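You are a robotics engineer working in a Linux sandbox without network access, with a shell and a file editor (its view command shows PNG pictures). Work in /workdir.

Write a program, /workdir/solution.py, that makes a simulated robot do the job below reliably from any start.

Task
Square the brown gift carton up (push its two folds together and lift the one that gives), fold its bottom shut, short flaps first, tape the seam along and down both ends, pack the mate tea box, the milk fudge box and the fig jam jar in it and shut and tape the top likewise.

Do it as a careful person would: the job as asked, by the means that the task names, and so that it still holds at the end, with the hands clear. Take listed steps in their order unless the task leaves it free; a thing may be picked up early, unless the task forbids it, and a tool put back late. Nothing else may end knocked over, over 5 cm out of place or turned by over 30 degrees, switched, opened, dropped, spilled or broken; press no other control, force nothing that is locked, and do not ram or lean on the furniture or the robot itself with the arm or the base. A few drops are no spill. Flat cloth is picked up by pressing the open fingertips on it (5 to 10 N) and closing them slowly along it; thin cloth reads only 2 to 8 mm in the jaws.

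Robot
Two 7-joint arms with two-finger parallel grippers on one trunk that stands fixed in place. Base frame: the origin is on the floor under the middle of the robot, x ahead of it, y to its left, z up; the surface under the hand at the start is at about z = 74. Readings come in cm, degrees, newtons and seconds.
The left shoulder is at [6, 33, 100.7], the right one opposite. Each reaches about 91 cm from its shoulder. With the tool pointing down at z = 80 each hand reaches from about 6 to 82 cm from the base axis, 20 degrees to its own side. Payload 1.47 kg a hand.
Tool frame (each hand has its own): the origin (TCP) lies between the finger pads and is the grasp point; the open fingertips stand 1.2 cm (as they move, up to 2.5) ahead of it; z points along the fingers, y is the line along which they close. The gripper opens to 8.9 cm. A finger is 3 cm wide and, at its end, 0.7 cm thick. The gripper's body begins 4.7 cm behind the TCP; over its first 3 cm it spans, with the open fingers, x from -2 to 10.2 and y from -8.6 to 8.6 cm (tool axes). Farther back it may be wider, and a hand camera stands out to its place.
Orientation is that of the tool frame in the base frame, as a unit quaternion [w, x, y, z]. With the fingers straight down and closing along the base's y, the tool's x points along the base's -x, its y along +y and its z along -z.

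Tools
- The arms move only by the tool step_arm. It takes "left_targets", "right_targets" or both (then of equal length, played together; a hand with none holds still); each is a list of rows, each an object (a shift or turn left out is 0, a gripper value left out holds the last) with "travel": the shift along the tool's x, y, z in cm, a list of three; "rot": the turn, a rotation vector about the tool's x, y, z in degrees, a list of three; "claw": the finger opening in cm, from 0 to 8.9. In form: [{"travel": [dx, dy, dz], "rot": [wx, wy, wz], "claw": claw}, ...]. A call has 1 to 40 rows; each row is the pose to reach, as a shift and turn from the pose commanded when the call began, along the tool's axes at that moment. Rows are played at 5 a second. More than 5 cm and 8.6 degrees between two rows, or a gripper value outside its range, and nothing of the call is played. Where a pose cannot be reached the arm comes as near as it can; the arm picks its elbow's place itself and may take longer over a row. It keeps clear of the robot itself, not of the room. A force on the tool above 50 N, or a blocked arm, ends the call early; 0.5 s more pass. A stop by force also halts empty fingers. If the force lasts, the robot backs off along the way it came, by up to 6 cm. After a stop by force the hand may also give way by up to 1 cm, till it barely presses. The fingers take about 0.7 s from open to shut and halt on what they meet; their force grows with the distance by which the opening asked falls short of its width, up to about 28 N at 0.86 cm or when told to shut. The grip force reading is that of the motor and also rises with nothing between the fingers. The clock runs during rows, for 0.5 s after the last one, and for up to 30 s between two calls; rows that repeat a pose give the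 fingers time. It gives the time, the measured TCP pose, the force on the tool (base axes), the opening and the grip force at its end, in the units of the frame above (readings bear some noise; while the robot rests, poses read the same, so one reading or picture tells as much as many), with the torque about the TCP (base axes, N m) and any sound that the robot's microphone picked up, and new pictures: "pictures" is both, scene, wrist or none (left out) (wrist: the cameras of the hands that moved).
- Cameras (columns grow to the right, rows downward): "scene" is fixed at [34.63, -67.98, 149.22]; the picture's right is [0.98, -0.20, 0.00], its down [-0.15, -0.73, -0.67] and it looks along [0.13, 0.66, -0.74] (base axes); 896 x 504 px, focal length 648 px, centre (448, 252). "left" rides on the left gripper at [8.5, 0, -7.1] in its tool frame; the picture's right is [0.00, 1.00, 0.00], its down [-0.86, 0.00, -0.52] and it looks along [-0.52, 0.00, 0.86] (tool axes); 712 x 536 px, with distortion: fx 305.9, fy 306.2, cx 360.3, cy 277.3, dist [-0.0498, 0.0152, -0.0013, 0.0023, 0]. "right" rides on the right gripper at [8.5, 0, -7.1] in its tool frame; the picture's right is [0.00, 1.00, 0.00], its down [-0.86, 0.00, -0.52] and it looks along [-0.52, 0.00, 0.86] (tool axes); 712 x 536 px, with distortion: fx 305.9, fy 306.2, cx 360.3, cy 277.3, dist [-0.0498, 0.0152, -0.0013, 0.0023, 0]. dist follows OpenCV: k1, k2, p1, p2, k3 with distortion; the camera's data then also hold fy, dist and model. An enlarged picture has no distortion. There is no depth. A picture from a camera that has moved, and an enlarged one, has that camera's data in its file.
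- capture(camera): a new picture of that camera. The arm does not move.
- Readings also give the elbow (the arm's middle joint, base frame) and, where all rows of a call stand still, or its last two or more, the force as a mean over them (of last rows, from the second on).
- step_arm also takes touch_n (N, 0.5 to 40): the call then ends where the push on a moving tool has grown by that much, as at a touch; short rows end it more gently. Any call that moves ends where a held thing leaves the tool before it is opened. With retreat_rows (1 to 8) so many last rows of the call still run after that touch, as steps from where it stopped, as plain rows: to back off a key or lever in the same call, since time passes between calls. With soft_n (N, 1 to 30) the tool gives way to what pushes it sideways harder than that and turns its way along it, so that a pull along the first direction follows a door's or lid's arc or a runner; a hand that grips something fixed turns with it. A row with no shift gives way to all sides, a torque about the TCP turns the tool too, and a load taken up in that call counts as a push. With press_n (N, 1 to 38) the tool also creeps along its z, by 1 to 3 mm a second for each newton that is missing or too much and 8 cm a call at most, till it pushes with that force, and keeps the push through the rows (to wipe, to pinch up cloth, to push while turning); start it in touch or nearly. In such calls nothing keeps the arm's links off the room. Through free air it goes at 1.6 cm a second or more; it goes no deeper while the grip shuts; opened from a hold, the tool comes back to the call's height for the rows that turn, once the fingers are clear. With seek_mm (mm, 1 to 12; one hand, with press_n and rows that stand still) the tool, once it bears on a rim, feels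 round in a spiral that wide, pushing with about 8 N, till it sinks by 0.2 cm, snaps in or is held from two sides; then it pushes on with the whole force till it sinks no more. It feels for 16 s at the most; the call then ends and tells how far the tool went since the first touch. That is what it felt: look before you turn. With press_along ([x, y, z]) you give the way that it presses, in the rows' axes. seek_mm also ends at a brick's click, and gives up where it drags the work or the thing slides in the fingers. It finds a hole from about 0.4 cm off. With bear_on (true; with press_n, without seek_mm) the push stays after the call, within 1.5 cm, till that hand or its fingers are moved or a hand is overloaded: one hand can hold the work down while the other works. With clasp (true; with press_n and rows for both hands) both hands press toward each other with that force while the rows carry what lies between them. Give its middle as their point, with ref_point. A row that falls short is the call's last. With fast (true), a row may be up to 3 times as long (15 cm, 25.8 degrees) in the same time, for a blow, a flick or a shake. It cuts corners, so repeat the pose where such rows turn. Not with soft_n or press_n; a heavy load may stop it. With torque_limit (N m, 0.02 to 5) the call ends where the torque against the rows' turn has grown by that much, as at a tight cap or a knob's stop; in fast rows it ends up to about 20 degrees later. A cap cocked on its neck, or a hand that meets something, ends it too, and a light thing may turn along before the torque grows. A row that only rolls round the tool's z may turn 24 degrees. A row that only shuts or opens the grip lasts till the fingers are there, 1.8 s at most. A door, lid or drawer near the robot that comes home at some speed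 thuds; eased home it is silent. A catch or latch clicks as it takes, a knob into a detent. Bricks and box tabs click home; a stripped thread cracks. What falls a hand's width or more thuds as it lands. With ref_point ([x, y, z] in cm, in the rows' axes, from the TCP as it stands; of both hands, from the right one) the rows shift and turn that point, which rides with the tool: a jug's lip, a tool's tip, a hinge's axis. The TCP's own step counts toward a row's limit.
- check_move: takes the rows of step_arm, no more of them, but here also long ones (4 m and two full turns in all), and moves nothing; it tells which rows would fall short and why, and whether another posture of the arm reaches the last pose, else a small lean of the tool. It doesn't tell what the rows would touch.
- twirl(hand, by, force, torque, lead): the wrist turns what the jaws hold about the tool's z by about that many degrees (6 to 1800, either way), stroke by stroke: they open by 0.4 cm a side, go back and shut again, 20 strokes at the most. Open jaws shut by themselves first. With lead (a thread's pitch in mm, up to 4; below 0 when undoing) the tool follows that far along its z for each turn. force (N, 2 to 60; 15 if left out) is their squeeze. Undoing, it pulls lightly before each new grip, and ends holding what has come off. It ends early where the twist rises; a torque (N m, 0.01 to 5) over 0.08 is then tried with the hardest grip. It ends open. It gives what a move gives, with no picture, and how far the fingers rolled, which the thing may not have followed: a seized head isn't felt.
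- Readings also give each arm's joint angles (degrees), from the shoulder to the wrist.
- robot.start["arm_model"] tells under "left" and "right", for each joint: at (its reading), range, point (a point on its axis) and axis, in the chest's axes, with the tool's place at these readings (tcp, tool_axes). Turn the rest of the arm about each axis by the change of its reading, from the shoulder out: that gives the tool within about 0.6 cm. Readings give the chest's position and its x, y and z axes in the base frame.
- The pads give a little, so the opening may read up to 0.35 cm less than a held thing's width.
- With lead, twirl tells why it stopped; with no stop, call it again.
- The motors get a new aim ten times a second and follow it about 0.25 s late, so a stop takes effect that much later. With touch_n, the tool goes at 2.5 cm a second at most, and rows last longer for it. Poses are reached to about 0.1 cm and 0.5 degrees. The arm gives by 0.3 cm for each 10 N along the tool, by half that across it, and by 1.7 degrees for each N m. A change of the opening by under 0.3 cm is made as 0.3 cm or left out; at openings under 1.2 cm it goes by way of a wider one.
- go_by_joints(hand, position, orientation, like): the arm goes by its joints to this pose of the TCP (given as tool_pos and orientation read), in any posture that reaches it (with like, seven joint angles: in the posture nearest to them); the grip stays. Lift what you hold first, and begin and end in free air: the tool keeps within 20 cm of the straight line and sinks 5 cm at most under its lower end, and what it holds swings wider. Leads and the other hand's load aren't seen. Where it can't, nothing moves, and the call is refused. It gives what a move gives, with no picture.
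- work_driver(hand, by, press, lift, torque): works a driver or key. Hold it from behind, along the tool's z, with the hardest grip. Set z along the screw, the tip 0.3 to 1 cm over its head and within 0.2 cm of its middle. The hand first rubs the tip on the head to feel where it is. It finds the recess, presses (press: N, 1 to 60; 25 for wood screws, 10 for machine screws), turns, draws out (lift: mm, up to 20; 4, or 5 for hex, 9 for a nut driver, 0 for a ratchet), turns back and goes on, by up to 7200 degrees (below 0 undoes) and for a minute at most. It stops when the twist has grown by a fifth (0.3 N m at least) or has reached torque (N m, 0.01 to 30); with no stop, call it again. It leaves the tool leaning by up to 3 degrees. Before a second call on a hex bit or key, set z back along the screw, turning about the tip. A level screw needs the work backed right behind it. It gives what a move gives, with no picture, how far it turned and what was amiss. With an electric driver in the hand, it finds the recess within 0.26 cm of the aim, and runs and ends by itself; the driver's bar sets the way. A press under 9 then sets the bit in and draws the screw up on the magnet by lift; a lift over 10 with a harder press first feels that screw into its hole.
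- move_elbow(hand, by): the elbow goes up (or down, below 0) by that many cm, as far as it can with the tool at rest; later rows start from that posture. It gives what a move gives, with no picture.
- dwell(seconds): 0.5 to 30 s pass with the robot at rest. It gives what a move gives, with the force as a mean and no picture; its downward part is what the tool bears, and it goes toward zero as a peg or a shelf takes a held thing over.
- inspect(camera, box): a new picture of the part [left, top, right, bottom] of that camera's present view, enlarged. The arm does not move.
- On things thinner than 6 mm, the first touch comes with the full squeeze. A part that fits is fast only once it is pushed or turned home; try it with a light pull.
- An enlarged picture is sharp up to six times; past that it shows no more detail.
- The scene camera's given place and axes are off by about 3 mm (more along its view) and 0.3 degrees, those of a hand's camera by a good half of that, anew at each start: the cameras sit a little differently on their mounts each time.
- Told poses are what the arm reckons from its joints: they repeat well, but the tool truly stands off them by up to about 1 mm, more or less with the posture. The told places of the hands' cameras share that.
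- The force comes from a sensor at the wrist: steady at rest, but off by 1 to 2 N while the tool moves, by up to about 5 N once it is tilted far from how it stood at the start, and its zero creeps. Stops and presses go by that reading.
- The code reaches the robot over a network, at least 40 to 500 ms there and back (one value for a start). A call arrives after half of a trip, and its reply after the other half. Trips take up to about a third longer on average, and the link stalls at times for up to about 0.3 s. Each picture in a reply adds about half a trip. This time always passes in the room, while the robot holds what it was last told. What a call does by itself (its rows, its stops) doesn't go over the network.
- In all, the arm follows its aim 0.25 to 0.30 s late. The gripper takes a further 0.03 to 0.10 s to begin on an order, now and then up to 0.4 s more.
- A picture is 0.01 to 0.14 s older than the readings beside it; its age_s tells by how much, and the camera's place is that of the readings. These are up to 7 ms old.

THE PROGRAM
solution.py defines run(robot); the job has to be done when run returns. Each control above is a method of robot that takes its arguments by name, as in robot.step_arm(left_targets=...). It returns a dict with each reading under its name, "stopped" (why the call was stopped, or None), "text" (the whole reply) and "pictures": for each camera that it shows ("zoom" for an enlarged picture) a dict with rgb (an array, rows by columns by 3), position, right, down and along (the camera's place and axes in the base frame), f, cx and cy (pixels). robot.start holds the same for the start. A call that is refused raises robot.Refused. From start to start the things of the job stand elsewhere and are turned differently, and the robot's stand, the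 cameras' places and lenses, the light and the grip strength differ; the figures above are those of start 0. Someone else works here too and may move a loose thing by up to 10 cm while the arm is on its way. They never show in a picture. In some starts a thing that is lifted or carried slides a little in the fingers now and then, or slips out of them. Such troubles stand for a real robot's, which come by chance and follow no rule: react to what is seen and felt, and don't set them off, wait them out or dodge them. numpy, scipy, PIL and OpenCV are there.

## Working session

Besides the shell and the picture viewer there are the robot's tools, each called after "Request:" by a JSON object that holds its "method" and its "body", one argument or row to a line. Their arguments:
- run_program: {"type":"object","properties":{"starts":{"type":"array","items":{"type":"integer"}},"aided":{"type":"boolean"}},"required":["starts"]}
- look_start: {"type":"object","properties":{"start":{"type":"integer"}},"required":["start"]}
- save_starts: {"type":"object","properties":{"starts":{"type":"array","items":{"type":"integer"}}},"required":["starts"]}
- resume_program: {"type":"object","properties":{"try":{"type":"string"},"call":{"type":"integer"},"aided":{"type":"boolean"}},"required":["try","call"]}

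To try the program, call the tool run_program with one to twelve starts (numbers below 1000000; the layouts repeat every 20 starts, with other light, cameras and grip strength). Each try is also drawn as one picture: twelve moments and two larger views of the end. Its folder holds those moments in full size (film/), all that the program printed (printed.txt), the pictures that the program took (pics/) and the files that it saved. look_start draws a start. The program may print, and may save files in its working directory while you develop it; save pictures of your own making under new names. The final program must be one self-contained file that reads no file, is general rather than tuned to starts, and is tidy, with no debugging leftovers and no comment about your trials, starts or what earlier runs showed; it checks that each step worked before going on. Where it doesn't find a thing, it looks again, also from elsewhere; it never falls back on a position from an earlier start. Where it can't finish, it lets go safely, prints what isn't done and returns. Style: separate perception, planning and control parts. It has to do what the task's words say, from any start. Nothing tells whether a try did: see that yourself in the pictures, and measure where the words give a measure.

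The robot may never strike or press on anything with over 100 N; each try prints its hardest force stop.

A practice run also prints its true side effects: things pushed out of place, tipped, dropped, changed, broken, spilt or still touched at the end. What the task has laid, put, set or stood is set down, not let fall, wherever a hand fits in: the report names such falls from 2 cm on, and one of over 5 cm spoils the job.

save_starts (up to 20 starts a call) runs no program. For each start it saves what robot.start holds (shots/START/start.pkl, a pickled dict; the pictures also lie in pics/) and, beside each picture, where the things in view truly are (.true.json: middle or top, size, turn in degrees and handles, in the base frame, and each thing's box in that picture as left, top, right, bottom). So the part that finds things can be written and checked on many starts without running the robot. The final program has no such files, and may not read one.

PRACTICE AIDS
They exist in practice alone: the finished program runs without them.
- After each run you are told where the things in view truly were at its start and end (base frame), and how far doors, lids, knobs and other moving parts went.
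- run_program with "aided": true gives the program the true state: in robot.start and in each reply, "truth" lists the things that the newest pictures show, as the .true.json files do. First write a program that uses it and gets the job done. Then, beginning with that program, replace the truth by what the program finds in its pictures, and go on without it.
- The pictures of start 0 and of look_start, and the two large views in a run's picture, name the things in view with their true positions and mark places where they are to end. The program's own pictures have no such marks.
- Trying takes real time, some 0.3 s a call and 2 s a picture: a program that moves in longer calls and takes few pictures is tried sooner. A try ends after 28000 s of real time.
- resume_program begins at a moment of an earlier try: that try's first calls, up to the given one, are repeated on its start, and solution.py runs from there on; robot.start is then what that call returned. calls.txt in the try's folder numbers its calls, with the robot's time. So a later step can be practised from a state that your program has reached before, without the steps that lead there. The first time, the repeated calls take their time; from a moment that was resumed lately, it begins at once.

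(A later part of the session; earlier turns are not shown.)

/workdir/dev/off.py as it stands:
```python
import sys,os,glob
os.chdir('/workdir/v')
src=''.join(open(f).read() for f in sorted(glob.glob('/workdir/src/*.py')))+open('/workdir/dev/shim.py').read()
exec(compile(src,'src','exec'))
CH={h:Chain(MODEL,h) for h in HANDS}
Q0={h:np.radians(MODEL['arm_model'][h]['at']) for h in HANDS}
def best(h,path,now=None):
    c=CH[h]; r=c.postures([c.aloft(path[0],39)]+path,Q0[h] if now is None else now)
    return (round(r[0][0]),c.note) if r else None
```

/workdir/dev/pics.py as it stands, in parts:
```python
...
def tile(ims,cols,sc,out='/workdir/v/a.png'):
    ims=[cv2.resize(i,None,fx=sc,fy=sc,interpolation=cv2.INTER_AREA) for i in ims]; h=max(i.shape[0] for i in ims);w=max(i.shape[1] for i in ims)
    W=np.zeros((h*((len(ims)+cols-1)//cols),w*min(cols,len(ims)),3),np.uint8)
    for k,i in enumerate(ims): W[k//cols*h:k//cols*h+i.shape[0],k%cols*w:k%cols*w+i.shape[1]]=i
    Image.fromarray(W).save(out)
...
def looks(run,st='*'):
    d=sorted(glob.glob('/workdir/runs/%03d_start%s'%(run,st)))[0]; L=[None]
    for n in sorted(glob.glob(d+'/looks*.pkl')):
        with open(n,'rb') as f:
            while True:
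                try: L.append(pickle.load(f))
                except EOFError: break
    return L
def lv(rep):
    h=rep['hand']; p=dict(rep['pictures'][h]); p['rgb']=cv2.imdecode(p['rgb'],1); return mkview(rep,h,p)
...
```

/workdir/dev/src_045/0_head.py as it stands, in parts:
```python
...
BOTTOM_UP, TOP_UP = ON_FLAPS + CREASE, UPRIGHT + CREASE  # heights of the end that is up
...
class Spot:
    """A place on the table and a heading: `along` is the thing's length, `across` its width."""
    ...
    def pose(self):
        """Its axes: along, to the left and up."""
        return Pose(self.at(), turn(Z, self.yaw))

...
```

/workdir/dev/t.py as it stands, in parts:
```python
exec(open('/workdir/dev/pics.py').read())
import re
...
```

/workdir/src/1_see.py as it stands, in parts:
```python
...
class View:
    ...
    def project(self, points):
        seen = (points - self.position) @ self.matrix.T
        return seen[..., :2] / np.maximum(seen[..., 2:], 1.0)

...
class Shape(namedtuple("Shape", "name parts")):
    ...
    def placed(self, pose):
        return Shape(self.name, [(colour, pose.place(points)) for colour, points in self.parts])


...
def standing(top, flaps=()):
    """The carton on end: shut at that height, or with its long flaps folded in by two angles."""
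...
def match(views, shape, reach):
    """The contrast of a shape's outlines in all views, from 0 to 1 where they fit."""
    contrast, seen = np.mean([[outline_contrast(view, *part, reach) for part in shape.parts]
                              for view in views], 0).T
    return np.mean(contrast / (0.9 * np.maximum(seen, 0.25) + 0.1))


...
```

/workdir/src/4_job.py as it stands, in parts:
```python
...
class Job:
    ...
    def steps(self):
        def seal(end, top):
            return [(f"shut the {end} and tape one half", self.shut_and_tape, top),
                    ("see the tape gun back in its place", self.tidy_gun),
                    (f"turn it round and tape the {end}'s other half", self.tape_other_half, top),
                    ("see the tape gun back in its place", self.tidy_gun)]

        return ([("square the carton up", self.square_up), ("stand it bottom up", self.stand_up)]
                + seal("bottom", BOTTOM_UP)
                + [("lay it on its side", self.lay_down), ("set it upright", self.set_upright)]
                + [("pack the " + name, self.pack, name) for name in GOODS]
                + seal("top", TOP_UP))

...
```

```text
truly, at the end (base frame, cm): brown gift carton middle [54.6, -17.8, 79.2], turned -91.0 degrees; brown gift carton right top flap middle [45.8, -25.7, 83.9], turned to 90.0 degrees (shut 90.0, open 0.0); brown gift carton left top flap middle [46.2, -9.9, 83.9], turned to 90.0 degrees (shut 90.0, open 0.0); brown gift carton right wall middle [45.8, -30.0, 79.2], turned to 88.9 degrees (shut 90.0, open 0.0); brown gift carton left wall middle [46.1, -5.6, 79.2], turned to 88.9 degrees (shut 90.0, open 0.0); brown gift carton back top flap middle [41.6, -17.9, 84.3], turned to 90.3 degrees (shut 90.0, open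 0.0); brown gift carton front top flap middle [50.3, -17.7, 84.3], turned to 90.3 degrees (shut 90.0, open 0.0); red tape gun middle [53.3, -54.8, 76.9], turned 13.0 degrees
truly, parts that move: brown gift carton back bottom flap turns from 90 (shut) to 0 (open) degrees: 0 at the start, -0.1 to 90.3 on the way, 90 at the end; brown gift carton back wall turns from 90 (shut) to 0 (open) degrees: 178 at the start, 47.7 to 178 on the way, 91.1 at the end; brown gift carton front bottom flap turns from 90 (shut) to 0 (open) degrees: 0 at the start, 0 to 90.3 on the way, 90 at the end; brown gift carton left bottom flap turns from 90 (shut) to 0 (open) degrees: 0 at the start, 0 to 115.3 on the way, 89.7 at the end; brown gift carton back top flap turns from 90 (shut) to 0 (open) degrees: 0 at the start, -0.2 to 90.3 on the way, 90.3 at the end; brown gift carton left wall turns from 90 (shut) to 0 (open) degrees: 2 at the start, 2 to 132.3 on the way, 88.9 at the end; brown gift carton front top flap turns from 90 (shut) to 0 (open) degrees: 0 at the start, -1.5 to 90.3 on the way, 90.3 at the end; brown gift carton left top flap turns from 90 (shut) to 0 (open) degrees: 0 at the start, 0 to 116.5 on the way, 90 at the end
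The job is done.

start 56: the program ran to its end; ended at 1927 s after 906 calls; force stops 0; side effects: none; picture: runs/046_start56/film.png
truly, at the start (base frame, cm): brown gift carton middle [37.8, -17.7, 74.2], turned -89.0 degrees; mate tea box middle [33.9, 18.9, 76.0], turned -176.0 degrees; brown gift carton inside top [33.3, -17.8, 82.8], turned -89.0 degrees; milk fudge box middle [49.1, 13.5, 75.5], turned 172.0 degrees; fig jam jar middle [39.3, 6.2, 77.0], turned 6.0 degrees; brown gift carton back top flap middle [47.6, -34.5, 75.2], turned to 0.0 degrees (shut 90.0, open 0.0); brown gift carton right top flap middle [47.3, -38.0, 74.5], turned to -0.0 degrees (shut 90.0, open 0.0); brown gift carton back wall middle [38.2, -34.7, 75.2], turned to 178.0 degrees (shut 90.0, open 0.0); brown gift carton right wall middle [38.3, -38.2, 74.5], turned to 2.0 degrees (shut 90.0, open 0.0); brown gift carton front top flap middle [47.2, -17.5, 74.2], turned to 0.0 degrees (shut 90.0, open 0.0); brown gift carton left top flap middle [46.7, -14.0, 74.9], turned to 0.0 degrees (shut 90.0, open 0.0); brown gift carton back bottom flap middle [28.8, -34.9, 75.2], turned to 0.0 degrees (shut 90.0, open 0.0); brown gift carton right bottom flap middle [29.3, -38.4, 74.5], turned to -0.0 degrees (shut 90.0, open 0.0); brown gift carton left wall middle [37.7, -14.2, 74.9], turned to 2.0 degrees (shut 90.0, open 0.0); leaflet middle [74.4, -15.6, 87.3], turned -95.0 degrees; red tape gun middle [42.9, -58.6, 76.9], turned 10.0 degrees
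truly, at the end (base frame, cm): brown gift carton middle [55.0, -19.0, 79.2], turned -91.0 degrees; brown gift carton right top flap middle [46.1, -26.8, 83.9], turned to 90.0 degrees (shut 90.0, open 0.0); brown gift carton left top flap middle [46.5, -11.1, 83.9], turned to 90.0 degrees (shut 90.0, open 0.0); brown gift carton right wall middle [46.1, -31.2, 79.2], turned to 88.9 degrees (shut 90.0, open 0.0); brown gift carton left wall middle [46.5, -6.8, 79.2], turned to 88.9 degrees (shut 90.0, open 0.0); brown gift carton back top flap middle [41.9, -19.0, 84.3], turned to 90.3 degrees (shut 90.0, open 0.0); red tape gun middle [43.1, -60.1, 76.9], turned 14.0 degrees; brown gift carton front top flap middle [50.6, -18.9, 84.3], turned to 90.3 degrees (shut 90.0, open 0.0)
truly, parts that move: brown gift carton back top flap turns from 90 (shut) to 0 (open) degrees: 0 at the start, -0.1 to 90.3 on the way, 90.3 at the end; brown gift carton right top flap turns from 90 (shut) to 0 (open) degrees: -0 at the start, -0 to 114.4 on the way, 90 at the end; brown gift carton back wall turns from 90 (shut) to 0 (open) degrees: 178 at the start, 47.4 to 178 on the way, 91.1 at the end; brown gift carton right wall turns from 90 (shut) to 0 (open) degrees: 2 at the start, 2 to 132.6 on the way, 88.9 at the end; brown gift carton front top flap turns from 90 (shut) to 0 (open) degrees: 0 at the start, -1 to 90.3 on the way, 90.3 at the end; brown gift carton left top flap turns from 90 (shut) to 0 (open) degrees: 0 at the start, 0 to 115.8 on the way, 90 at the end; brown gift carton back bottom flap turns from 90 (shut) to 0 (open) degrees: 0 at the start, -0.6 to 90.3 on the way, 90 at the end; brown gift carton right bottom flap turns from 90 (shut) to 0 (open) degrees: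 -0 at the start, -0 to 116.7 on the way, 89.7 at the end
Trying to turn it round and tape the bottom's other half: the tape gun has slipped from the hand
Trying to shut the top and tape one half: the tape gun has slipped from the hand
The job is done.

start 57: the program ran to its end; ended at 1728 s after 985 calls; force stops 0; side effects: none; picture: runs/046_start57/film.png
truly, at the start (base frame, cm): brown gift carton middle [44.8, -14.8, 74.2], turned -86.0 degrees; mate tea box middle [35.4, 15.7, 76.0], turned 104.0 degrees; brown gift carton inside top [40.3, -15.1, 82.8], turned -86.0 degrees; milk fudge box middle [61.4, 15.6, 75.5], turned 8.0 degrees; fig jam jar middle [48.7, 6.6, 77.0], turned -147.0 degrees; brown gift carton back bottom flap middle [36.7, -32.4, 75.2], turned to 0.0 degrees (shut 90.0, open 0.0); brown gift carton back wall middle [46.0, -31.7, 75.2], turned to 178.0 degrees (shut 90.0, open 0.0); brown gift carton right bottom flap middle [37.3, -35.9, 74.5], turned to -0.0 degrees (shut 90.0, open 0.0); brown gift carton front bottom flap middle [35.4, -15.5, 74.2], turned to 0.0 degrees (shut 90.0, open 0.0); brown gift carton right wall middle [46.3, -35.2, 74.5], turned to 2.0 degrees (shut 90.0, open 0.0); brown gift carton left bottom flap middle [35.5, -11.9, 74.9], turned to 0.0 degrees (shut 90.0, open 0.0); brown gift carton left wall middle [44.5, -11.3, 74.9], turned to 2.0 degrees (shut 90.0, open 0.0); brown gift carton back top flap middle [55.4, -31.0, 75.2], turned to 0.0 degrees (shut 90.0, open 0.0); brown gift carton left top flap middle [53.5, -10.6, 74.9], turned to 0.0 degrees (shut 90.0, open 0.0); brown gift carton right top flap middle [55.3, -34.6, 74.5], turned to -0.0 degrees (shut 90.0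, open 0.0); brown gift carton front top flap middle [54.1, -14.1, 74.2], turned to 0.0 degrees (shut 90.0, open 0.0)
truly, at the end (base frame, cm): brown gift carton middle [54.3, -19.0, 79.2], turned -91.0 degrees; brown gift carton right top flap middle [45.3, -26.9, 83.9], turned to 90.0 degrees (shut 90.0, open 0.0); brown gift carton left top flap middle [45.9, -11.2, 83.9], turned to 90.0 degrees (shut 90.0, open 0.0); brown gift carton right wall middle [45.3, -31.2, 79.2], turned to 88.2 degrees (shut 90.0, open 0.0); brown gift carton left wall middle [45.9, -6.8, 79.2], turned to 88.2 degrees (shut 90.0, open 0.0); brown gift carton back top flap middle [41.3, -19.2, 84.3], turned to 90.3 degrees (shut 90.0, open 0.0); red tape gun middle [48.9, -54.8, 76.9], turned 11.0 degrees; brown gift carton front top flap middle [50.0, -18.9, 84.3], turned to 90.3 degrees (shut 90.0, open 0.0)
truly, parts that move: brown gift carton back bottom flap turns from 90 (shut) to 0 (open) degrees: 0 at the start, -1.6 to 90.3 on the way, 90 at the end; brown gift carton back wall turns from 90 (shut) to 0 (open) degrees: 178 at the start, 48.5 to 178 on the way, 91.8 at the end; brown gift carton right bottom flap turns from 90 (shut) to 0 (open) degrees: -0 at the start, -0 to 118.1 on the way, 89.7 at the end; brown gift carton front bottom flap turns from 90 (shut) to 0 (open) degrees: 0 at the start, 0 to 90.3 on the way, 90 at the end; brown gift carton right wall turns from 90 (shut) to 0 (open) degrees: 2 at the start, 2 to 131.5 on the way, 88.2 at the end; brown gift carton left bottom flap turns from 90 (shut) to 0 (open) degrees: 0 at the start, 0 to 114.2 on the way, 89.7 at the end; brown gift carton left wall turns from 90 (shut) to 0 (open) degrees: 2 at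 the start, 2 to 131.5 on the way, 88.2 at the end; brown gift carton back top flap turns from 90 (shut) to 0 (open) degrees: 0 at the start, -0.3 to 90.3 on the way, 90.3 at the end
Trying to shut the bottom and tape one half: a move was stopped: stopped in row 27 (right hand): the held thing left the tool; the commanded pose is now the measured one
Trying to shut the top and tape one half: the tape gun has slipped from the hand
The job is done.

start 58: the program ran to its end; ended at 1502 s after 839 calls; force stops 0; side effects: none; picture: runs/046_start58/film.png
truly, at the start (base frame, cm): brown gift carton middle [45.2, -11.4, 74.2], turned -88.0 degrees; mate tea box middle [41.8, 12.4, 76.0], turned -98.0 degrees; brown gift carton inside top [40.8, -11.6, 82.8], turned -88.0 degrees; milk fudge box middle [52.7, 16.4, 75.5], turned 145.0 degrees; fig jam jar middle [28.4, 14.7, 77.0], turned 78.0 degrees; brown gift carton back wall middle [45.9, -28.4, 75.2], turned to 178.0 degrees (shut 90.0, open 0.0); brown gift carton back bottom flap middle [36.5, -28.8, 75.2], turned to 0.0 degrees (shut 90.0, open 0.0); brown gift carton back top flap middle [55.3, -28.0, 75.2], turned to 0.0 degrees (shut 90.0, open 0.0); brown gift carton front bottom flap middle [35.8, -11.8, 74.2], turned to 0.0 degrees (shut 90.0, open 0.0); brown gift carton left wall middle [45.1, -7.9, 74.9], turned to 2.0 degrees (shut 90.0, open 0.0); brown gift carton left bottom flap middle [36.1, -8.3, 74.9], turned to 0.0 degrees (shut 90.0, open 0.0); brown gift carton front top flap middle [54.6, -11.0, 74.2], turned to 0.0 degrees (shut 90.0, open 0.0); brown gift carton left top flap middle [54.1, -7.5, 74.9], turned to 0.0 degrees (shut 90.0, open 0.0); leaflet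 middle [72.7, -20.7, 87.3], turned -91.0 degrees; red tape gun middle [42.9, -58.6, 76.9], turned 10.0 degrees
truly, at the end (base frame, cm): brown gift carton middle [54.6, -20.7, 79.2], turned -91.0 degrees; brown gift carton right top flap middle [45.7, -28.6, 83.9], turned to 90.0 degrees (shut 90.0, open 0.0); brown gift carton left top flap middle [46.2, -12.9, 83.9], turned to 90.0 degrees (shut 90.0, open 0.0); brown gift carton right wall middle [45.7, -32.9, 79.2], turned to 88.7 degrees (shut 90.0, open 0.0); brown gift carton left wall middle [46.2, -8.6, 79.2], turned to 88.7 degrees (shut 90.0, open 0.0); red tape gun middle [43.1, -59.1, 76.9], turned 11.0 degrees; brown gift carton back top flap middle [41.6, -20.8, 84.3], turned to 90.3 degrees (shut 90.0, open 0.0); brown gift carton front top flap middle [50.3, -20.7, 84.3], turned to 90.3 degrees (shut 90.0, open 0.0)
truly, parts that move: brown gift carton back wall turns from 90 (shut) to 0 (open) degrees: 178 at the start, 47.6 to 178 on the way, 91.3 at the end; brown gift carton back bottom flap turns from 90 (shut) to 0 (open) degrees: 0 at the start, -0.2 to 90.3 on the way, 90 at the end; brown gift carton back top flap turns from 90 (shut) to 0 (open) degrees: 0 at the start, -0.1 to 90.3 on the way, 90.3 at the end; brown gift carton front bottom flap turns from 90 (shut) to 0 (open) degrees: 0 at the start, 0 to 90.3 on the way, 90 at the end; brown gift carton left wall turns from 90 (shut) to 0 (open) degrees: 2 at the start, 2 to 132.4 on the way, 88.7 at the end; brown gift carton left bottom flap turns from 90 (shut) to 0 (open) degrees: 0 at the start, 0 to 117.4 on the way, 89.7 at the end; brown gift carton front top flap turns from 90 (shut) to 0 (open) degrees: 0 at the start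, -0.8 to 90.3 on the way, 90.3 at the end; brown gift carton left top flap turns from 90 (shut) to 0 (open) degrees: 0 at the start, 0 to 117.8 on the way, 90 at the end
The job is done.

start 59: the program ran to its end; ended at 1508 s after 894 calls; force stops 0; side effects: none; picture: runs/046_start59/film.png
truly, at the start (base frame, cm): brown gift carton middle [37.7, -7.0, 74.2], turned -62.0 degrees; mate tea box middle [32.7, 18.9, 76.0], turned -116.0 degrees; brown gift carton inside top [33.7, -9.1, 82.8], turned -62.0 degrees; milk fudge box middle [55.8, 27.6, 75.5], turned 120.0 degrees; fig jam jar middle [35.0, 30.3, 77.0], turned 148.0 degrees; brown gift carton left wall middle [36.0, -3.9, 74.9], turned to 2.0 degrees (shut 90.0, open 0.0); brown gift carton left bottom flap middle [28.1, -8.1, 74.9], turned to 0.0 degrees (shut 90.0, open 0.0); brown gift carton left top flap middle [44.0, 0.3, 74.9], turned to 0.0 degrees (shut 90.0, open 0.0); brown gift carton front bottom flap middle [29.4, -11.4, 74.2], turned to 0.0 degrees (shut 90.0, open 0.0); brown gift carton front top flap middle [46.0, -2.6, 74.2], turned to 0.0 degrees (shut 90.0, open 0.0); brown gift carton back wall middle [45.6, -22.0, 75.2], turned to 178.0 degrees (shut 90.0, open 0.0); brown gift carton back bottom flap middle [37.3, -26.4, 75.2], turned to 0.0 degrees (shut 90.0, open 0.0); brown gift carton back top flap middle [53.9, -17.6, 75.2], turned to 0.0 degrees (shut 90.0, open 0.0); leaflet middle [73.2, -9.1, 87.3], turned -88.0 degrees
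truly, at the end (base frame, cm): brown gift carton middle [54.7, -14.8, 79.2], turned -92.0 degrees; brown gift carton left top flap middle [46.4, -7.0, 83.9], turned to 90.0 degrees (shut 90.0, open 0.0); brown gift carton right top flap middle [45.7, -22.7, 83.9], turned to 90.0 degrees (shut 90.0, open 0.0); brown gift carton left wall middle [46.3, -2.7, 79.2], turned to 87.8 degrees (shut 90.0, open 0.0); brown gift carton right wall middle [45.7, -27.0, 79.2], turned to 87.8 degrees (shut 90.0, open 0.0); red tape gun middle [42.9, -50.0, 76.9], turned 10.0 degrees; brown gift carton back top flap middle [41.7, -15.1, 84.3], turned to 90.3 degrees (shut 90.0, open 0.0); brown gift carton front top flap middle [50.4, -14.7, 84.3], turned to 90.3 degrees (shut 90.0, open 0.0)
truly, parts that move: brown gift carton left wall turns from 90 (shut) to 0 (open) degrees: 2 at the start, 2 to 132.1 on the way, 87.8 at the end; brown gift carton left bottom flap turns from 90 (shut) to 0 (open) degrees: 0 at the start, 0 to 116.5 on the way, 89.7 at the end; brown gift carton left top flap turns from 90 (shut) to 0 (open) degrees: 0 at the start, 0 to 115.9 on the way, 90 at the end; brown gift carton front bottom flap turns from 90 (shut) to 0 (open) degrees: 0 at the start, 0 to 90.3 on the way, 90 at the end; brown gift carton front top flap turns from 90 (shut) to 0 (open) degrees: 0 at the start, -0.9 to 90.3 on the way, 90.3 at the end; brown gift carton back wall turns from 90 (shut) to 0 (open) degrees: 178 at the start, 47.9 to 178 on the way, 92.2 at the end; brown gift carton back bottom flap turns from 90 (shut) to 0 (open) degrees: 0 at the start, -0.1 to 90.3 on the way, 90 at the end; brown gift carton back top flap turns from 90 (shut) to 0 (open) degrees: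 0 at the start, -0.3 to 90.3 on the way, 90.3 at the end
Trying to square the carton up: it rises without opening
The job is done.

start 60: the program ran to its end; ended at 1653 s after 834 calls; force stops 0; side effects: none; picture: runs/046_start60/film.png
truly, at the start (base frame, cm): brown gift carton middle [47.9, -6.3, 74.2], turned -110.0 degrees; mate tea box middle [42.2, 16.9, 76.0], turned -154.0 degrees; brown gift carton inside top [43.7, -4.8, 82.8], turned -110.0 degrees; milk fudge box middle [54.4, 27.4, 75.5], turned 64.0 degrees; fig jam jar middle [41.1, 29.4, 77.0], turned -80.0 degrees; brown gift carton left wall middle [49.1, -3.0, 74.9], turned to 2.0 degrees (shut 90.0, open 0.0); brown gift carton front bottom flap middle [39.1, -3.1, 74.2], turned to 0.0 degrees (shut 90.0, open 0.0); brown gift carton left bottom flap middle [40.7, 0.1, 74.9], turned to 0.0 degrees (shut 90.0, open 0.0); brown gift carton back wall middle [42.2, -22.3, 75.2], turned to 178.0 degrees (shut 90.0, open 0.0); brown gift carton front top flap middle [56.8, -9.4, 74.2], turned to 0.0 degrees (shut 90.0, open 0.0); brown gift carton left top flap middle [57.6, -6.0, 74.9], turned to 0.0 degrees (shut 90.0, open 0.0); brown gift carton back bottom flap middle [33.4, -19.1, 75.2], turned to 0.0 degrees (shut 90.0, open 0.0); brown gift carton back top flap middle [51.0, -25.4, 75.2], turned to 0.0 degrees (shut 90.0, open 0.0); brown gift carton right wall middle [41.0, -25.6, 74.5], turned to 2.0 degrees (shut 90.0, open 0.0); brown gift carton right bottom flap middle [32.6, -22.5, 74.5], turned to -0.0 degrees (shut 90.0, open 0.0); brown gift carton right top flap middle [49.5, -28.6, 74.5], turned to -0.0 degrees (shut 90.0, open 0.0)
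truly, at the end (base frame, cm): brown gift carton middle [54.5, -14.9, 79.2], turned -91.0 degrees; brown gift carton left top flap middle [46.1, -7.0, 83.9], turned to 90.0 degrees (shut 90.0, open 0.0); brown gift carton right top flap middle [45.6, -22.8, 83.9], turned to 90.0 degrees (shut 90.0, open 0.0); brown gift carton left wall middle [46.1, -2.7, 79.2], turned to 88.5 degrees (shut 90.0, open 0.0); brown gift carton right wall middle [45.6, -27.1, 79.2], turned to 88.5 degrees (shut 90.0, open 0.0); red tape gun middle [48.3, -48.7, 76.9], turned 10.0 degrees; brown gift carton back top flap middle [41.5, -15.0, 84.3], turned to 90.3 degrees (shut 90.0, open 0.0); brown gift carton front top flap middle [50.2, -14.8, 84.3], turned to 90.3 degrees (shut 90.0, open 0.0)
truly, parts that move: brown gift carton left wall turns from 90 (shut) to 0 (open) degrees: 2 at the start, 2 to 131.8 on the way, 88.5 at the end; brown gift carton front bottom flap turns from 90 (shut) to 0 (open) degrees: 0 at the start, 0 to 90.3 on the way, 90 at the end; brown gift carton left bottom flap turns from 90 (shut) to 0 (open) degrees: 0 at the start, 0 to 117.4 on the way, 89.7 at the end; brown gift carton back wall turns from 90 (shut) to 0 (open) degrees: 178 at the start, 48.2 to 178 on the way, 91.5 at the end; brown gift carton front top flap turns from 90 (shut) to 0 (open) degrees: 0 at the start, -1.5 to 90.3 on the way, 90.3 at the end; brown gift carton left top flap turns from 90 (shut) to 0 (open) degrees: 0 at the start, 0 to 115.8 on the way, 90 at the end; brown gift carton back bottom flap turns from 90 (shut) to 0 (open) degrees: 0 at the start, -0.6 to 90.3 on the way, 90 at the end; brown gift carton back top flap turns from 90 (shut) to 0 (open) degrees: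 0 at the start, -0.6 to 90.3 on the way, 90.3 at the end
The job is done.

start 63: the program ran to its end; ended at 1842 s after 982 calls; force stops 0; side effects: none; picture: runs/046_start63/film.png
truly, at the start (base frame, cm): brown gift carton middle [41.0, -14.7, 74.2], turned -81.0 degrees; mate tea box middle [34.6, 9.1, 76.0], turned 20.0 degrees; brown gift carton inside top [36.6, -15.4, 82.8], turned -81.0 degrees; milk fudge box middle [56.4, 11.9, 75.5], turned -72.0 degrees; fig jam jar middle [46.4, 11.6, 77.0], turned 8.0 degrees; brown gift carton back wall middle [43.6, -31.5, 75.2], turned to 178.0 degrees (shut 90.0, open 0.0); brown gift carton back bottom flap middle [34.3, -33.0, 75.2], turned to 0.0 degrees (shut 90.0, open 0.0); brown gift carton left wall middle [40.5, -11.2, 74.9], turned to 2.0 degrees (shut 90.0, open 0.0); brown gift carton front bottom flap middle [31.7, -16.2, 74.2], turned to 0.0 degrees (shut 90.0, open 0.0); brown gift carton left bottom flap middle [31.6, -12.6, 74.9], turned to 0.0 degrees (shut 90.0, open 0.0); brown gift carton back top flap middle [52.9, -30.1, 75.2], turned to 0.0 degrees (shut 90.0, open 0.0); brown gift carton front top flap middle [50.3, -13.3, 74.2], turned to 0.0 degrees (shut 90.0, open 0.0); brown gift carton left top flap middle [49.3, -9.9, 74.9], turned to 0.0 degrees (shut 90.0, open 0.0); leaflet middle [72.7, -22.8, 87.3], turned -99.0 degrees
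truly, at the end (base frame, cm): brown gift carton middle [54.7, -20.8, 79.2], turned -91.0 degrees; brown gift carton right top flap middle [45.8, -28.7, 83.9], turned to 90.0 degrees (shut 90.0, open 0.0); brown gift carton left top flap middle [46.3, -13.0, 83.9], turned to 90.0 degrees (shut 90.0, open 0.0); brown gift carton right wall middle [45.8, -33.0, 79.2], turned to 88.5 degrees (shut 90.0, open 0.0); brown gift carton left wall middle [46.2, -8.6, 79.2], turned to 88.5 degrees (shut 90.0, open 0.0); brown gift carton back top flap middle [41.7, -21.0, 84.3], turned to 90.3 degrees (shut 90.0, open 0.0); red tape gun middle [46.0, -58.8, 76.9], turned 13.0 degrees; brown gift carton front top flap middle [50.4, -20.7, 84.3], turned to 90.3 degrees (shut 90.0, open 0.0)
truly, parts that move: brown gift carton back wall turns from 90 (shut) to 0 (open) degrees: 178 at the start, 48.6 to 178 on the way, 91.5 at the end; brown gift carton back bottom flap turns from 90 (shut) to 0 (open) degrees: 0 at the start, -0.2 to 90.3 on the way, 90 at the end; brown gift carton left wall turns from 90 (shut) to 0 (open) degrees: 2 at the start, 2 to 131.4 on the way, 88.5 at the end; brown gift carton front bottom flap turns from 90 (shut) to 0 (open) degrees: 0 at the start, 0 to 90.3 on the way, 90 at the end; brown gift carton left bottom flap turns from 90 (shut) to 0 (open) degrees: 0 at the start, 0 to 115.5 on the way, 89.7 at the end; brown gift carton back top flap turns from 90 (shut) to 0 (open) degrees: 0 at the start, -0.1 to 90.3 on the way, 90.3 at the end; brown gift carton front top flap turns from 90 (shut) to 0 (open) degrees: 0 at the start, -1.1 to 90.3 on the way, 90.3 at the end; brown gift carton left top flap turns from 90 (shut) to 0 (open)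 degrees: 0 at the start, 0 to 117 on the way, 90 at the end
Trying to turn it round and tape the bottom's other half: the tape gun lies askew in the fingers
Trying to turn it round and tape the bottom's other half: the tape gun has slipped from the hand
The job is done.

start 66: the program ran to its end; ended at 1850 s after 1037 calls; force stops 0; side effects: none; picture: runs/046_start66/film.png
truly, at the start (base frame, cm): brown gift carton middle [57.9, -9.8, 74.2], turned -97.0 degrees; mate tea box middle [60.3, 10.8, 76.0], turned -65.0 degrees; brown gift carton inside top [53.4, -9.3, 82.8], turned -97.0 degrees; milk fudge box middle [60.1, 26.9, 75.5], turned -85.0 degrees; fig jam jar middle [50.9, 21.8, 77.0], turned -102.0 degrees; brown gift carton front bottom flap middle [48.5, -8.7, 74.2], turned to 0.0 degrees (shut 90.0, open 0.0); brown gift carton left bottom flap middle [49.3, -5.3, 74.9], turned to 0.0 degrees (shut 90.0, open 0.0); brown gift carton back bottom flap middle [46.6, -25.6, 75.2], turned to 0.0 degrees (shut 90.0, open 0.0); brown gift carton right bottom flap middle [46.6, -29.1, 74.5], turned to -0.0 degrees (shut 90.0, open 0.0); brown gift carton left wall middle [58.3, -6.3, 74.9], turned to 2.0 degrees (shut 90.0, open 0.0); brown gift carton back wall middle [55.9, -26.6, 75.2], turned to 178.0 degrees (shut 90.0, open 0.0); brown gift carton right wall middle [55.5, -30.2, 74.5], turned to 2.0 degrees (shut 90.0, open 0.0)
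truly, at the end (base frame, cm): brown gift carton middle [56.9, -18.0, 79.2], turned -92.0 degrees; brown gift carton right top flap middle [47.9, -25.9, 83.9], turned to 90.0 degrees (shut 90.0, open 0.0); brown gift carton left top flap middle [48.5, -10.1, 83.9], turned to 90.0 degrees (shut 90.0, open 0.0); brown gift carton right wall middle [47.8, -30.2, 79.2], turned to 88.2 degrees (shut 90.0, open 0.0); brown gift carton left wall middle [48.5, -5.8, 79.2], turned to 88.2 degrees (shut 90.0, open 0.0); brown gift carton back top flap middle [43.8, -18.1, 84.3], turned to 90.3 degrees (shut 90.0, open 0.0); brown gift carton front top flap middle [52.6, -17.9, 84.3], turned to 90.3 degrees (shut 90.0, open 0.0); red tape gun middle [58.5, -53.4, 76.9], turned 14.0 degrees
truly, parts that move: brown gift carton front bottom flap turns from 90 (shut) to 0 (open) degrees: 0 at the start, 0 to 90.3 on the way, 90 at the end; brown gift carton left bottom flap turns from 90 (shut) to 0 (open) degrees: 0 at the start, 0 to 115.4 on the way, 89.7 at the end; brown gift carton back bottom flap turns from 90 (shut) to 0 (open) degrees: 0 at the start, 0 to 90.3 on the way, 90 at the end; brown gift carton right bottom flap turns from 90 (shut) to 0 (open) degrees: -0 at the start, -0 to 118.8 on the way, 89.7 at the end; brown gift carton left wall turns from 90 (shut) to 0 (open) degrees: 2 at the start, 2 to 132.3 on the way, 88.2 at the end; brown gift carton back wall turns from 90 (shut) to 0 (open) degrees: 178 at the start, 47.7 to 178 on the way, 91.8 at the end; brown gift carton right wall turns from 90 (shut) to 0 (open) degrees: 2 at the start, 2 to 132.3 on the way, 88.2 at the end; brown gift carton left top flap turns from 90 (shut) to 0 (open) degrees: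 0 at the start, 0 to 117.6 on the way, 90 at the end
Trying to shut the top and tape one half: the tape gun has slipped from the hand
Trying to turn it round and tape the top's other half: a move was stopped: stopped in row 5 (right hand): the held thing left the tool; the commanded pose is now the measured one
Trying to turn it round and tape the top's other half: the roller does not run freely
The job is done.

start 67: the program ran to its end; ended at 1699 s after 899 calls; force stops 0; side effects: none; picture: runs/046_start67/film.png
truly, at the start (base frame, cm): mate tea box middle [71.8, 16.6, 76.0], turned -176.0 degrees; brown gift carton inside top [52.6, -12.8, 82.8], turned -86.0 degrees; milk fudge box middle [72.4, 8.0, 75.5], turned 5.0 degrees; fig jam jar middle [61.0, 7.3, 77.0], turned -173.0 degrees; brown gift carton front bottom flap middle [47.6, -13.1, 74.2], turned to 0.0 degrees (shut 90.0, open 0.0); brown gift carton left bottom flap middle [47.8, -9.6, 74.9], turned to 0.0 degrees (shut 90.0, open 0.0); brown gift carton back bottom flap middle [48.7, -30.1, 75.2], turned to 0.0 degrees (shut 90.0, open 0.0); brown gift carton right bottom flap middle [49.4, -33.6, 74.5], turned to -0.0 degrees (shut 90.0, open 0.0); brown gift carton left wall middle [56.8, -9.0, 74.9], turned to 2.0 degrees (shut 90.0, open 0.0); brown gift carton back wall middle [58.1, -29.5, 75.2], turned to 178.0 degrees (shut 90.0, open 0.0); brown gift carton right wall middle [58.3, -33.0, 74.5], turned to 2.0 degrees (shut 90.0, open 0.0); brown gift carton left top flap middle [65.8, -8.5, 74.9], turned to 0.0 degrees (shut 90.0, open 0.0); brown gift carton front top flap middle [66.4, -11.9, 74.2], turned to 0.0 degrees (shut 90.0, open 0.0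); brown gift carton back top flap middle [67.5, -28.9, 75.2], turned to 0.0 degrees (shut 90.0, open 0.0); brown gift carton right top flap middle [67.3, -32.4, 74.5], turned to -0.0 degrees (shut 90.0, open 0.0)
truly, at the end (base frame, cm): brown gift carton middle [56.6, -14.9, 79.2], turned -92.0 degrees; brown gift carton left top flap middle [48.3, -7.1, 83.9], turned to 90.0 degrees (shut 90.0, open 0.0); brown gift carton right top flap middle [47.5, -22.8, 83.9], turned to 90.0 degrees (shut 90.0, open 0.0); brown gift carton left wall middle [48.2, -2.8, 79.2], turned to 87.8 degrees (shut 90.0, open 0.0); brown gift carton right wall middle [47.6, -27.1, 79.2], turned to 87.8 degrees (shut 90.0, open 0.0); brown gift carton back top flap middle [43.5, -15.1, 84.3], turned to 90.3 degrees (shut 90.0, open 0.0); brown gift carton front top flap middle [52.3, -14.7, 84.3], turned to 90.3 degrees (shut 90.0, open 0.0)
truly, parts that move: brown gift carton front bottom flap turns from 90 (shut) to 0 (open) degrees: 0 at the start, -0.4 to 90.3 on the way, 90 at the end; brown gift carton left bottom flap turns from 90 (shut) to 0 (open) degrees: 0 at the start, 0 to 116.9 on the way, 89.7 at the end; brown gift carton back bottom flap turns from 90 (shut) to 0 (open) degrees: 0 at the start, -0.7 to 90.3 on the way, 90 at the end; brown gift carton right bottom flap turns from 90 (shut) to 0 (open) degrees: -0 at the start, -0 to 117.5 on the way, 89.7 at the end; brown gift carton left wall turns from 90 (shut) to 0 (open) degrees: 2 at the start, 2 to 132.1 on the way, 87.8 at the end; brown gift carton back wall turns from 90 (shut) to 0 (open) degrees: 178 at the start, 47.9 to 178 on the way, 92.2 at the end; brown gift carton right wall turns from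 90 (shut) to 0 (open) degrees: 2 at the start, 2 to 132.1 on the way, 87.8 at the end; brown gift carton left top flap turns from 90 (shut) to 0 (open) degrees: 0 at the start, 0 to 117.8 on the way, 90 at the end
Trying to square the carton up: it rises without opening
The job is done.
```

```bash
cd /workdir && cp -r src dev/src_046
grep -n -A12 "== turn it round and tape the top" runs/046_start66/log.txt | grep -v "carton (\|set down\|^--" | cut -c1-210 | head -60; echo; grep -B3 -A14 "TROUBLE a move" runs/046_start53/log.txt | cut -c1-170; grep -h "  down\|squeezed" runs/046_start66/log.txt | head -4
```

```text
150:== turn it round and tape the top's other half t1335 call 738
152-   tape [ 0.4   0.45  0.58  0.54  0.57  0.56  0.53  0.51  0.51  0.5   0.5   0.49 -0.   -0.01 -0.01]
153-   squeezed -0.48 10.1
156-   tape [ 0.14  0.29  0.35  0.36  0.4   0.42  0.44  0.46  0.46  0.47  0.47  0.51  0.   -0.   -0.  ]
157-   squeezed -0.52 10.1
160-   tape [ 0.01  0.    0.04  0.01 -0.    0.01  0.44  0.5   0.48  0.47  0.44  0.41  0.38  0.36  0.35]
161-   squeezed -0.53 9.3
177:== turn it round and tape the top's other half t1553 call 878
179-   tape [ 0.32  0.21  0.   -0.01 -0.   -0.02  0.27  0.24  0.2   0.22  0.29  0.43  0.37  0.    0.  ]
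180-   #102 tape gun flat (57.90 -48.72 72.1)  [0.53] err 
181-   #102 tape gun on its roll at -21 (58.09 -48.88 82.4)  [0.73] err 
182-   #103 tape gun on its roll at -21 (68.60 -50.74 77.6)  [0.53] err 
183-   #104 tape gun flat (70.65 -51.06 57.7)  [0.87] err 
184-   put down [ 53.84 -56.22  77.69] 2.2
185-   #105 tape gun flat (61.74 -51.72 13.6)  [0.88] err 
186-   #106 close tape gun (62.39 -51.37 13.9)  [0.87] err 
187-   seat [-0.1  0.  -0.7 -0. ] 0.9
188-   seat [-0.   0.1  0.1 -0. ] 0.89
189-   found [-0.38 -9.73  0.75] [0.  0.2 0.3]
197:== turn it round and tape the top's other half t1719 call 960
199-   tape [ 0.4   0.44  0.49  0.48 -0.   -0.01  0.26  0.23  0.2   0.21  0.31  0.44  0.    0.    0.  ]
200-   tape [ 0.    0.09  0.15  0.73 -0.   -0.    0.5   0.44  0.36  0.3   0.28  0.38  0.35  0.    0.  ]
201-   #114 tape gun flat (61.70 -51.65 14.5)  [0.88] err 
202-   #115 close tape gun (62.35 -51.30 14.7)  [0.87] err 
203-   seat [-0.1  0.1 -0.6  0. ] 0.9
204-   seat [-0.   0.2  0.5  0.1] 0.9
205-   found [-0.37 -9.67  0.76] [-0.1 -0.3  0.5]
206-   found [ -0.26 -12.77  -5.25] [ 0.  -0.2 -0.1]
207-   pushes [6.2, 5.8, 5.9, 5.6, 3.4, 8.1, 8.3, 8.2, 8.3, 8.6, 8.9, 9.0, 9.5, 8.3] 2.2 [-1.8  2.6 11.4]
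208-   seat [-0.   0.3  1.4  0.1] 0.89
209-   seat [0.  0.2 1.2 0.1] 0.89

   #55 fudge box fudge box (41.53 28.06 162.8)  [0.71] err 
   #56 fudge box fudge box (41.65 28.15 164.5)  [0.84] err 
   #57 close fudge box (41.35 28.07 162.8)  [0.86] err 
TROUBLE a move was stopped: stopped in row 4 (left hand): the held thing left the tool; the commanded pose is now the measured one t1026 call 534 L F[ 0.   0.1 -0.3] g4.1
== pack the fudge box t1037 call 536
   #58 carton above (46.09 -16.50 89.9)  [0.77] err 
   #58 inside tea box (45.86 -22.17 56.0)  [0.86] err 
   #58 inside fudge box None  [0] err 
   #58 inside jam jar None  [0] err 
   #59 fudge box fudge box (41.37 28.16 163.3)  [0.85] err 
   #60 close fudge box (41.08 28.09 161.3)  [0.85] err 
   put 0.73
   #61 carton above (46.09 -16.51 89.9)  [0.76] err 
   #61 inside tea box (45.90 -22.22 56.2)  [0.85] err 
   #61 inside fudge box (46.12 -10.29 115.4)  [0.85] err 
   #61 inside jam jar None  [0] err 
== pack the jam jar t1111 call 571
   #62 carton above (46.09 -16.52 90.0)  [0.76] err 
   down [0.0, 0.0]
   squeezed -1.69 22.5
   squeezed -0.57 9.5
   squeezed -0.36 8.7
```

View /workdir/runs/046_start66/film.png

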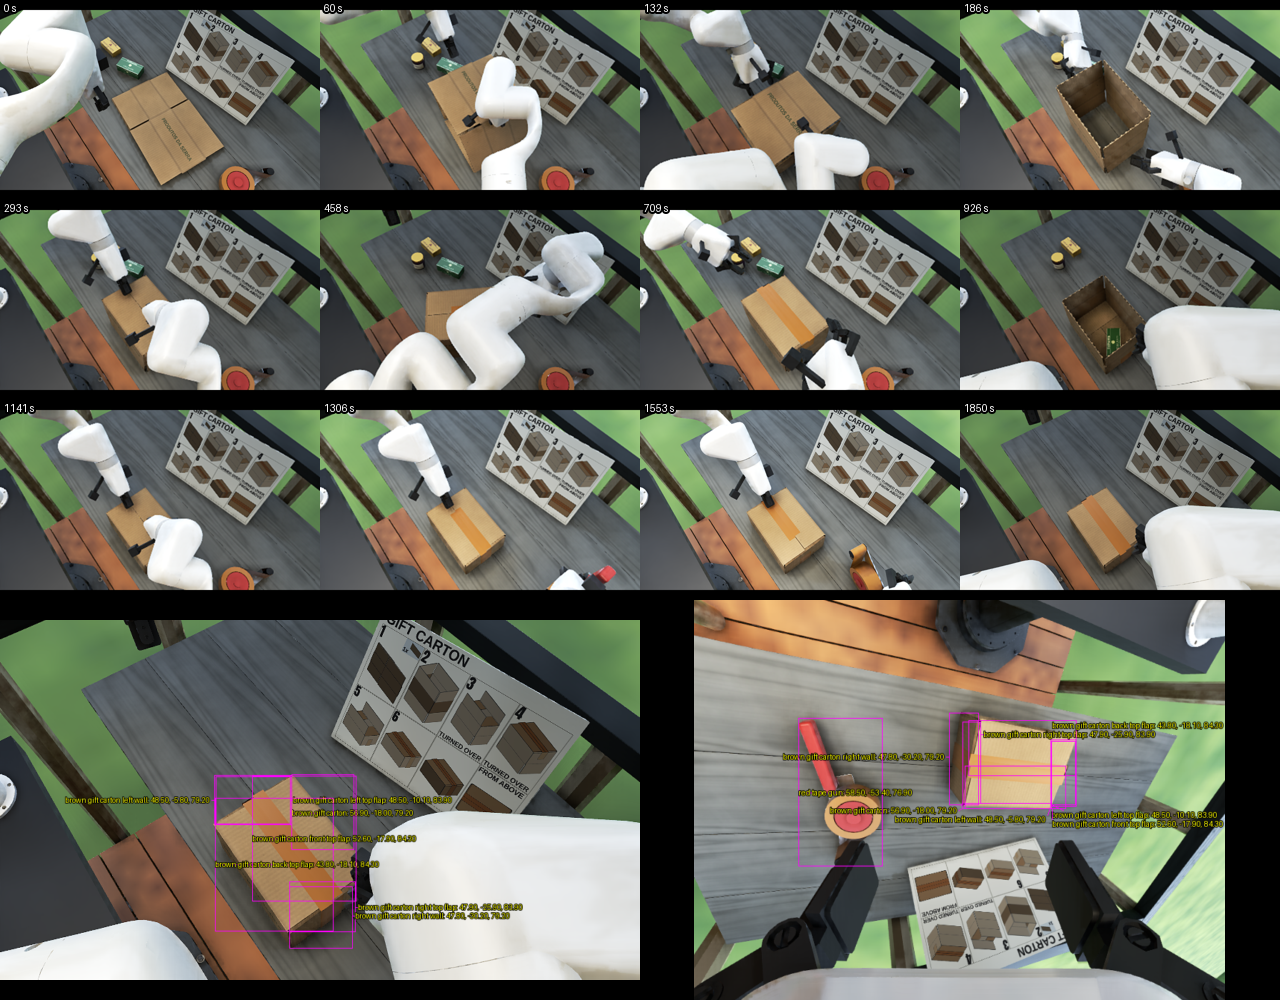

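```bash
cd /workdir && ls runs/046_start66/film runs/046_start66/pics | head -30; cat > dev/audit.py <<'EOF'
exec(open('/workdir/dev/pics.py').read())
import re
run=int(sys.argv[1]); rows=[]
def crop(v,pts,w=190,h=150):
    p=v.project(pts); a=np.maximum(p.min(0).astype(int)-8,0); b=p.max(0).astype(int)+8
    im=(v.rgb*105).clip(0,255).astype(np.uint8)[a[1]:b[1],a[0]:b[0]]
    return cv2.resize(im,(w,h),interpolation=cv2.INTER_AREA)
for d in sorted(glob.glob('/workdir/runs/%03d_start*'%run)):
    st=d.split('start')[1]; L=looks(run,st); step=''; got={}
    for a in open(d+'/log.txt'):
        if a.startswith('=='): step=a
        m=re.match(r'\s+#(\d+) carton (above )?\(([-\d.]+) ([-\d.]+) ([-\d.]+)',a)
        if not m: continue
        n,sp=int(m[1]),Spot(*map(float,m.groups()[2:]))
        if 'lay it on' in step and 'b' not in got: got['b']=(n,sp)
        if m[2]: got['i']=(n,sp)
        got['e']=(n,sp)
    ims=[crop(lv(L[got['b'][0]+k]),standing(BOTTOM_UP).placed(got['b'][1].pose()).parts[0][1]) for k in (-1,0)]
    ims.append(crop(lv(L[got['i'][0]]),standing(TOP_UP).placed(got['i'][1].pose()).parts[0][1]))
    ims.append(crop(lv(L[got['e'][0]]),standing(TOP_UP).placed(got['e'][1].pose()).parts[0][1]))
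    cv2.putText(ims[0],st,(2,14),0,0.5,(255,255,0),1); rows+=ims
tile(rows,8,1)
EOF
python3 dev/audit.py 46
```

```text
runs/046_start66/film:
00_0s.png
01_60s.png
02_132s.png
03_186s.png
04_293s.png
05_458s.png
06_709s.png
07_926s.png
08_1141s.png
09_1306s.png
10_1553s.png
11_1850s.png

runs/046_start66/pics:
000_left.json
000_left.png
000_right.json
000_right.png
000_scene.json
000_scene.png
013_left.json
013_left.png
014_right.json
014_right.png
025_left.json
025_left.png
026_right.json
026_right.png
062_left.json
```

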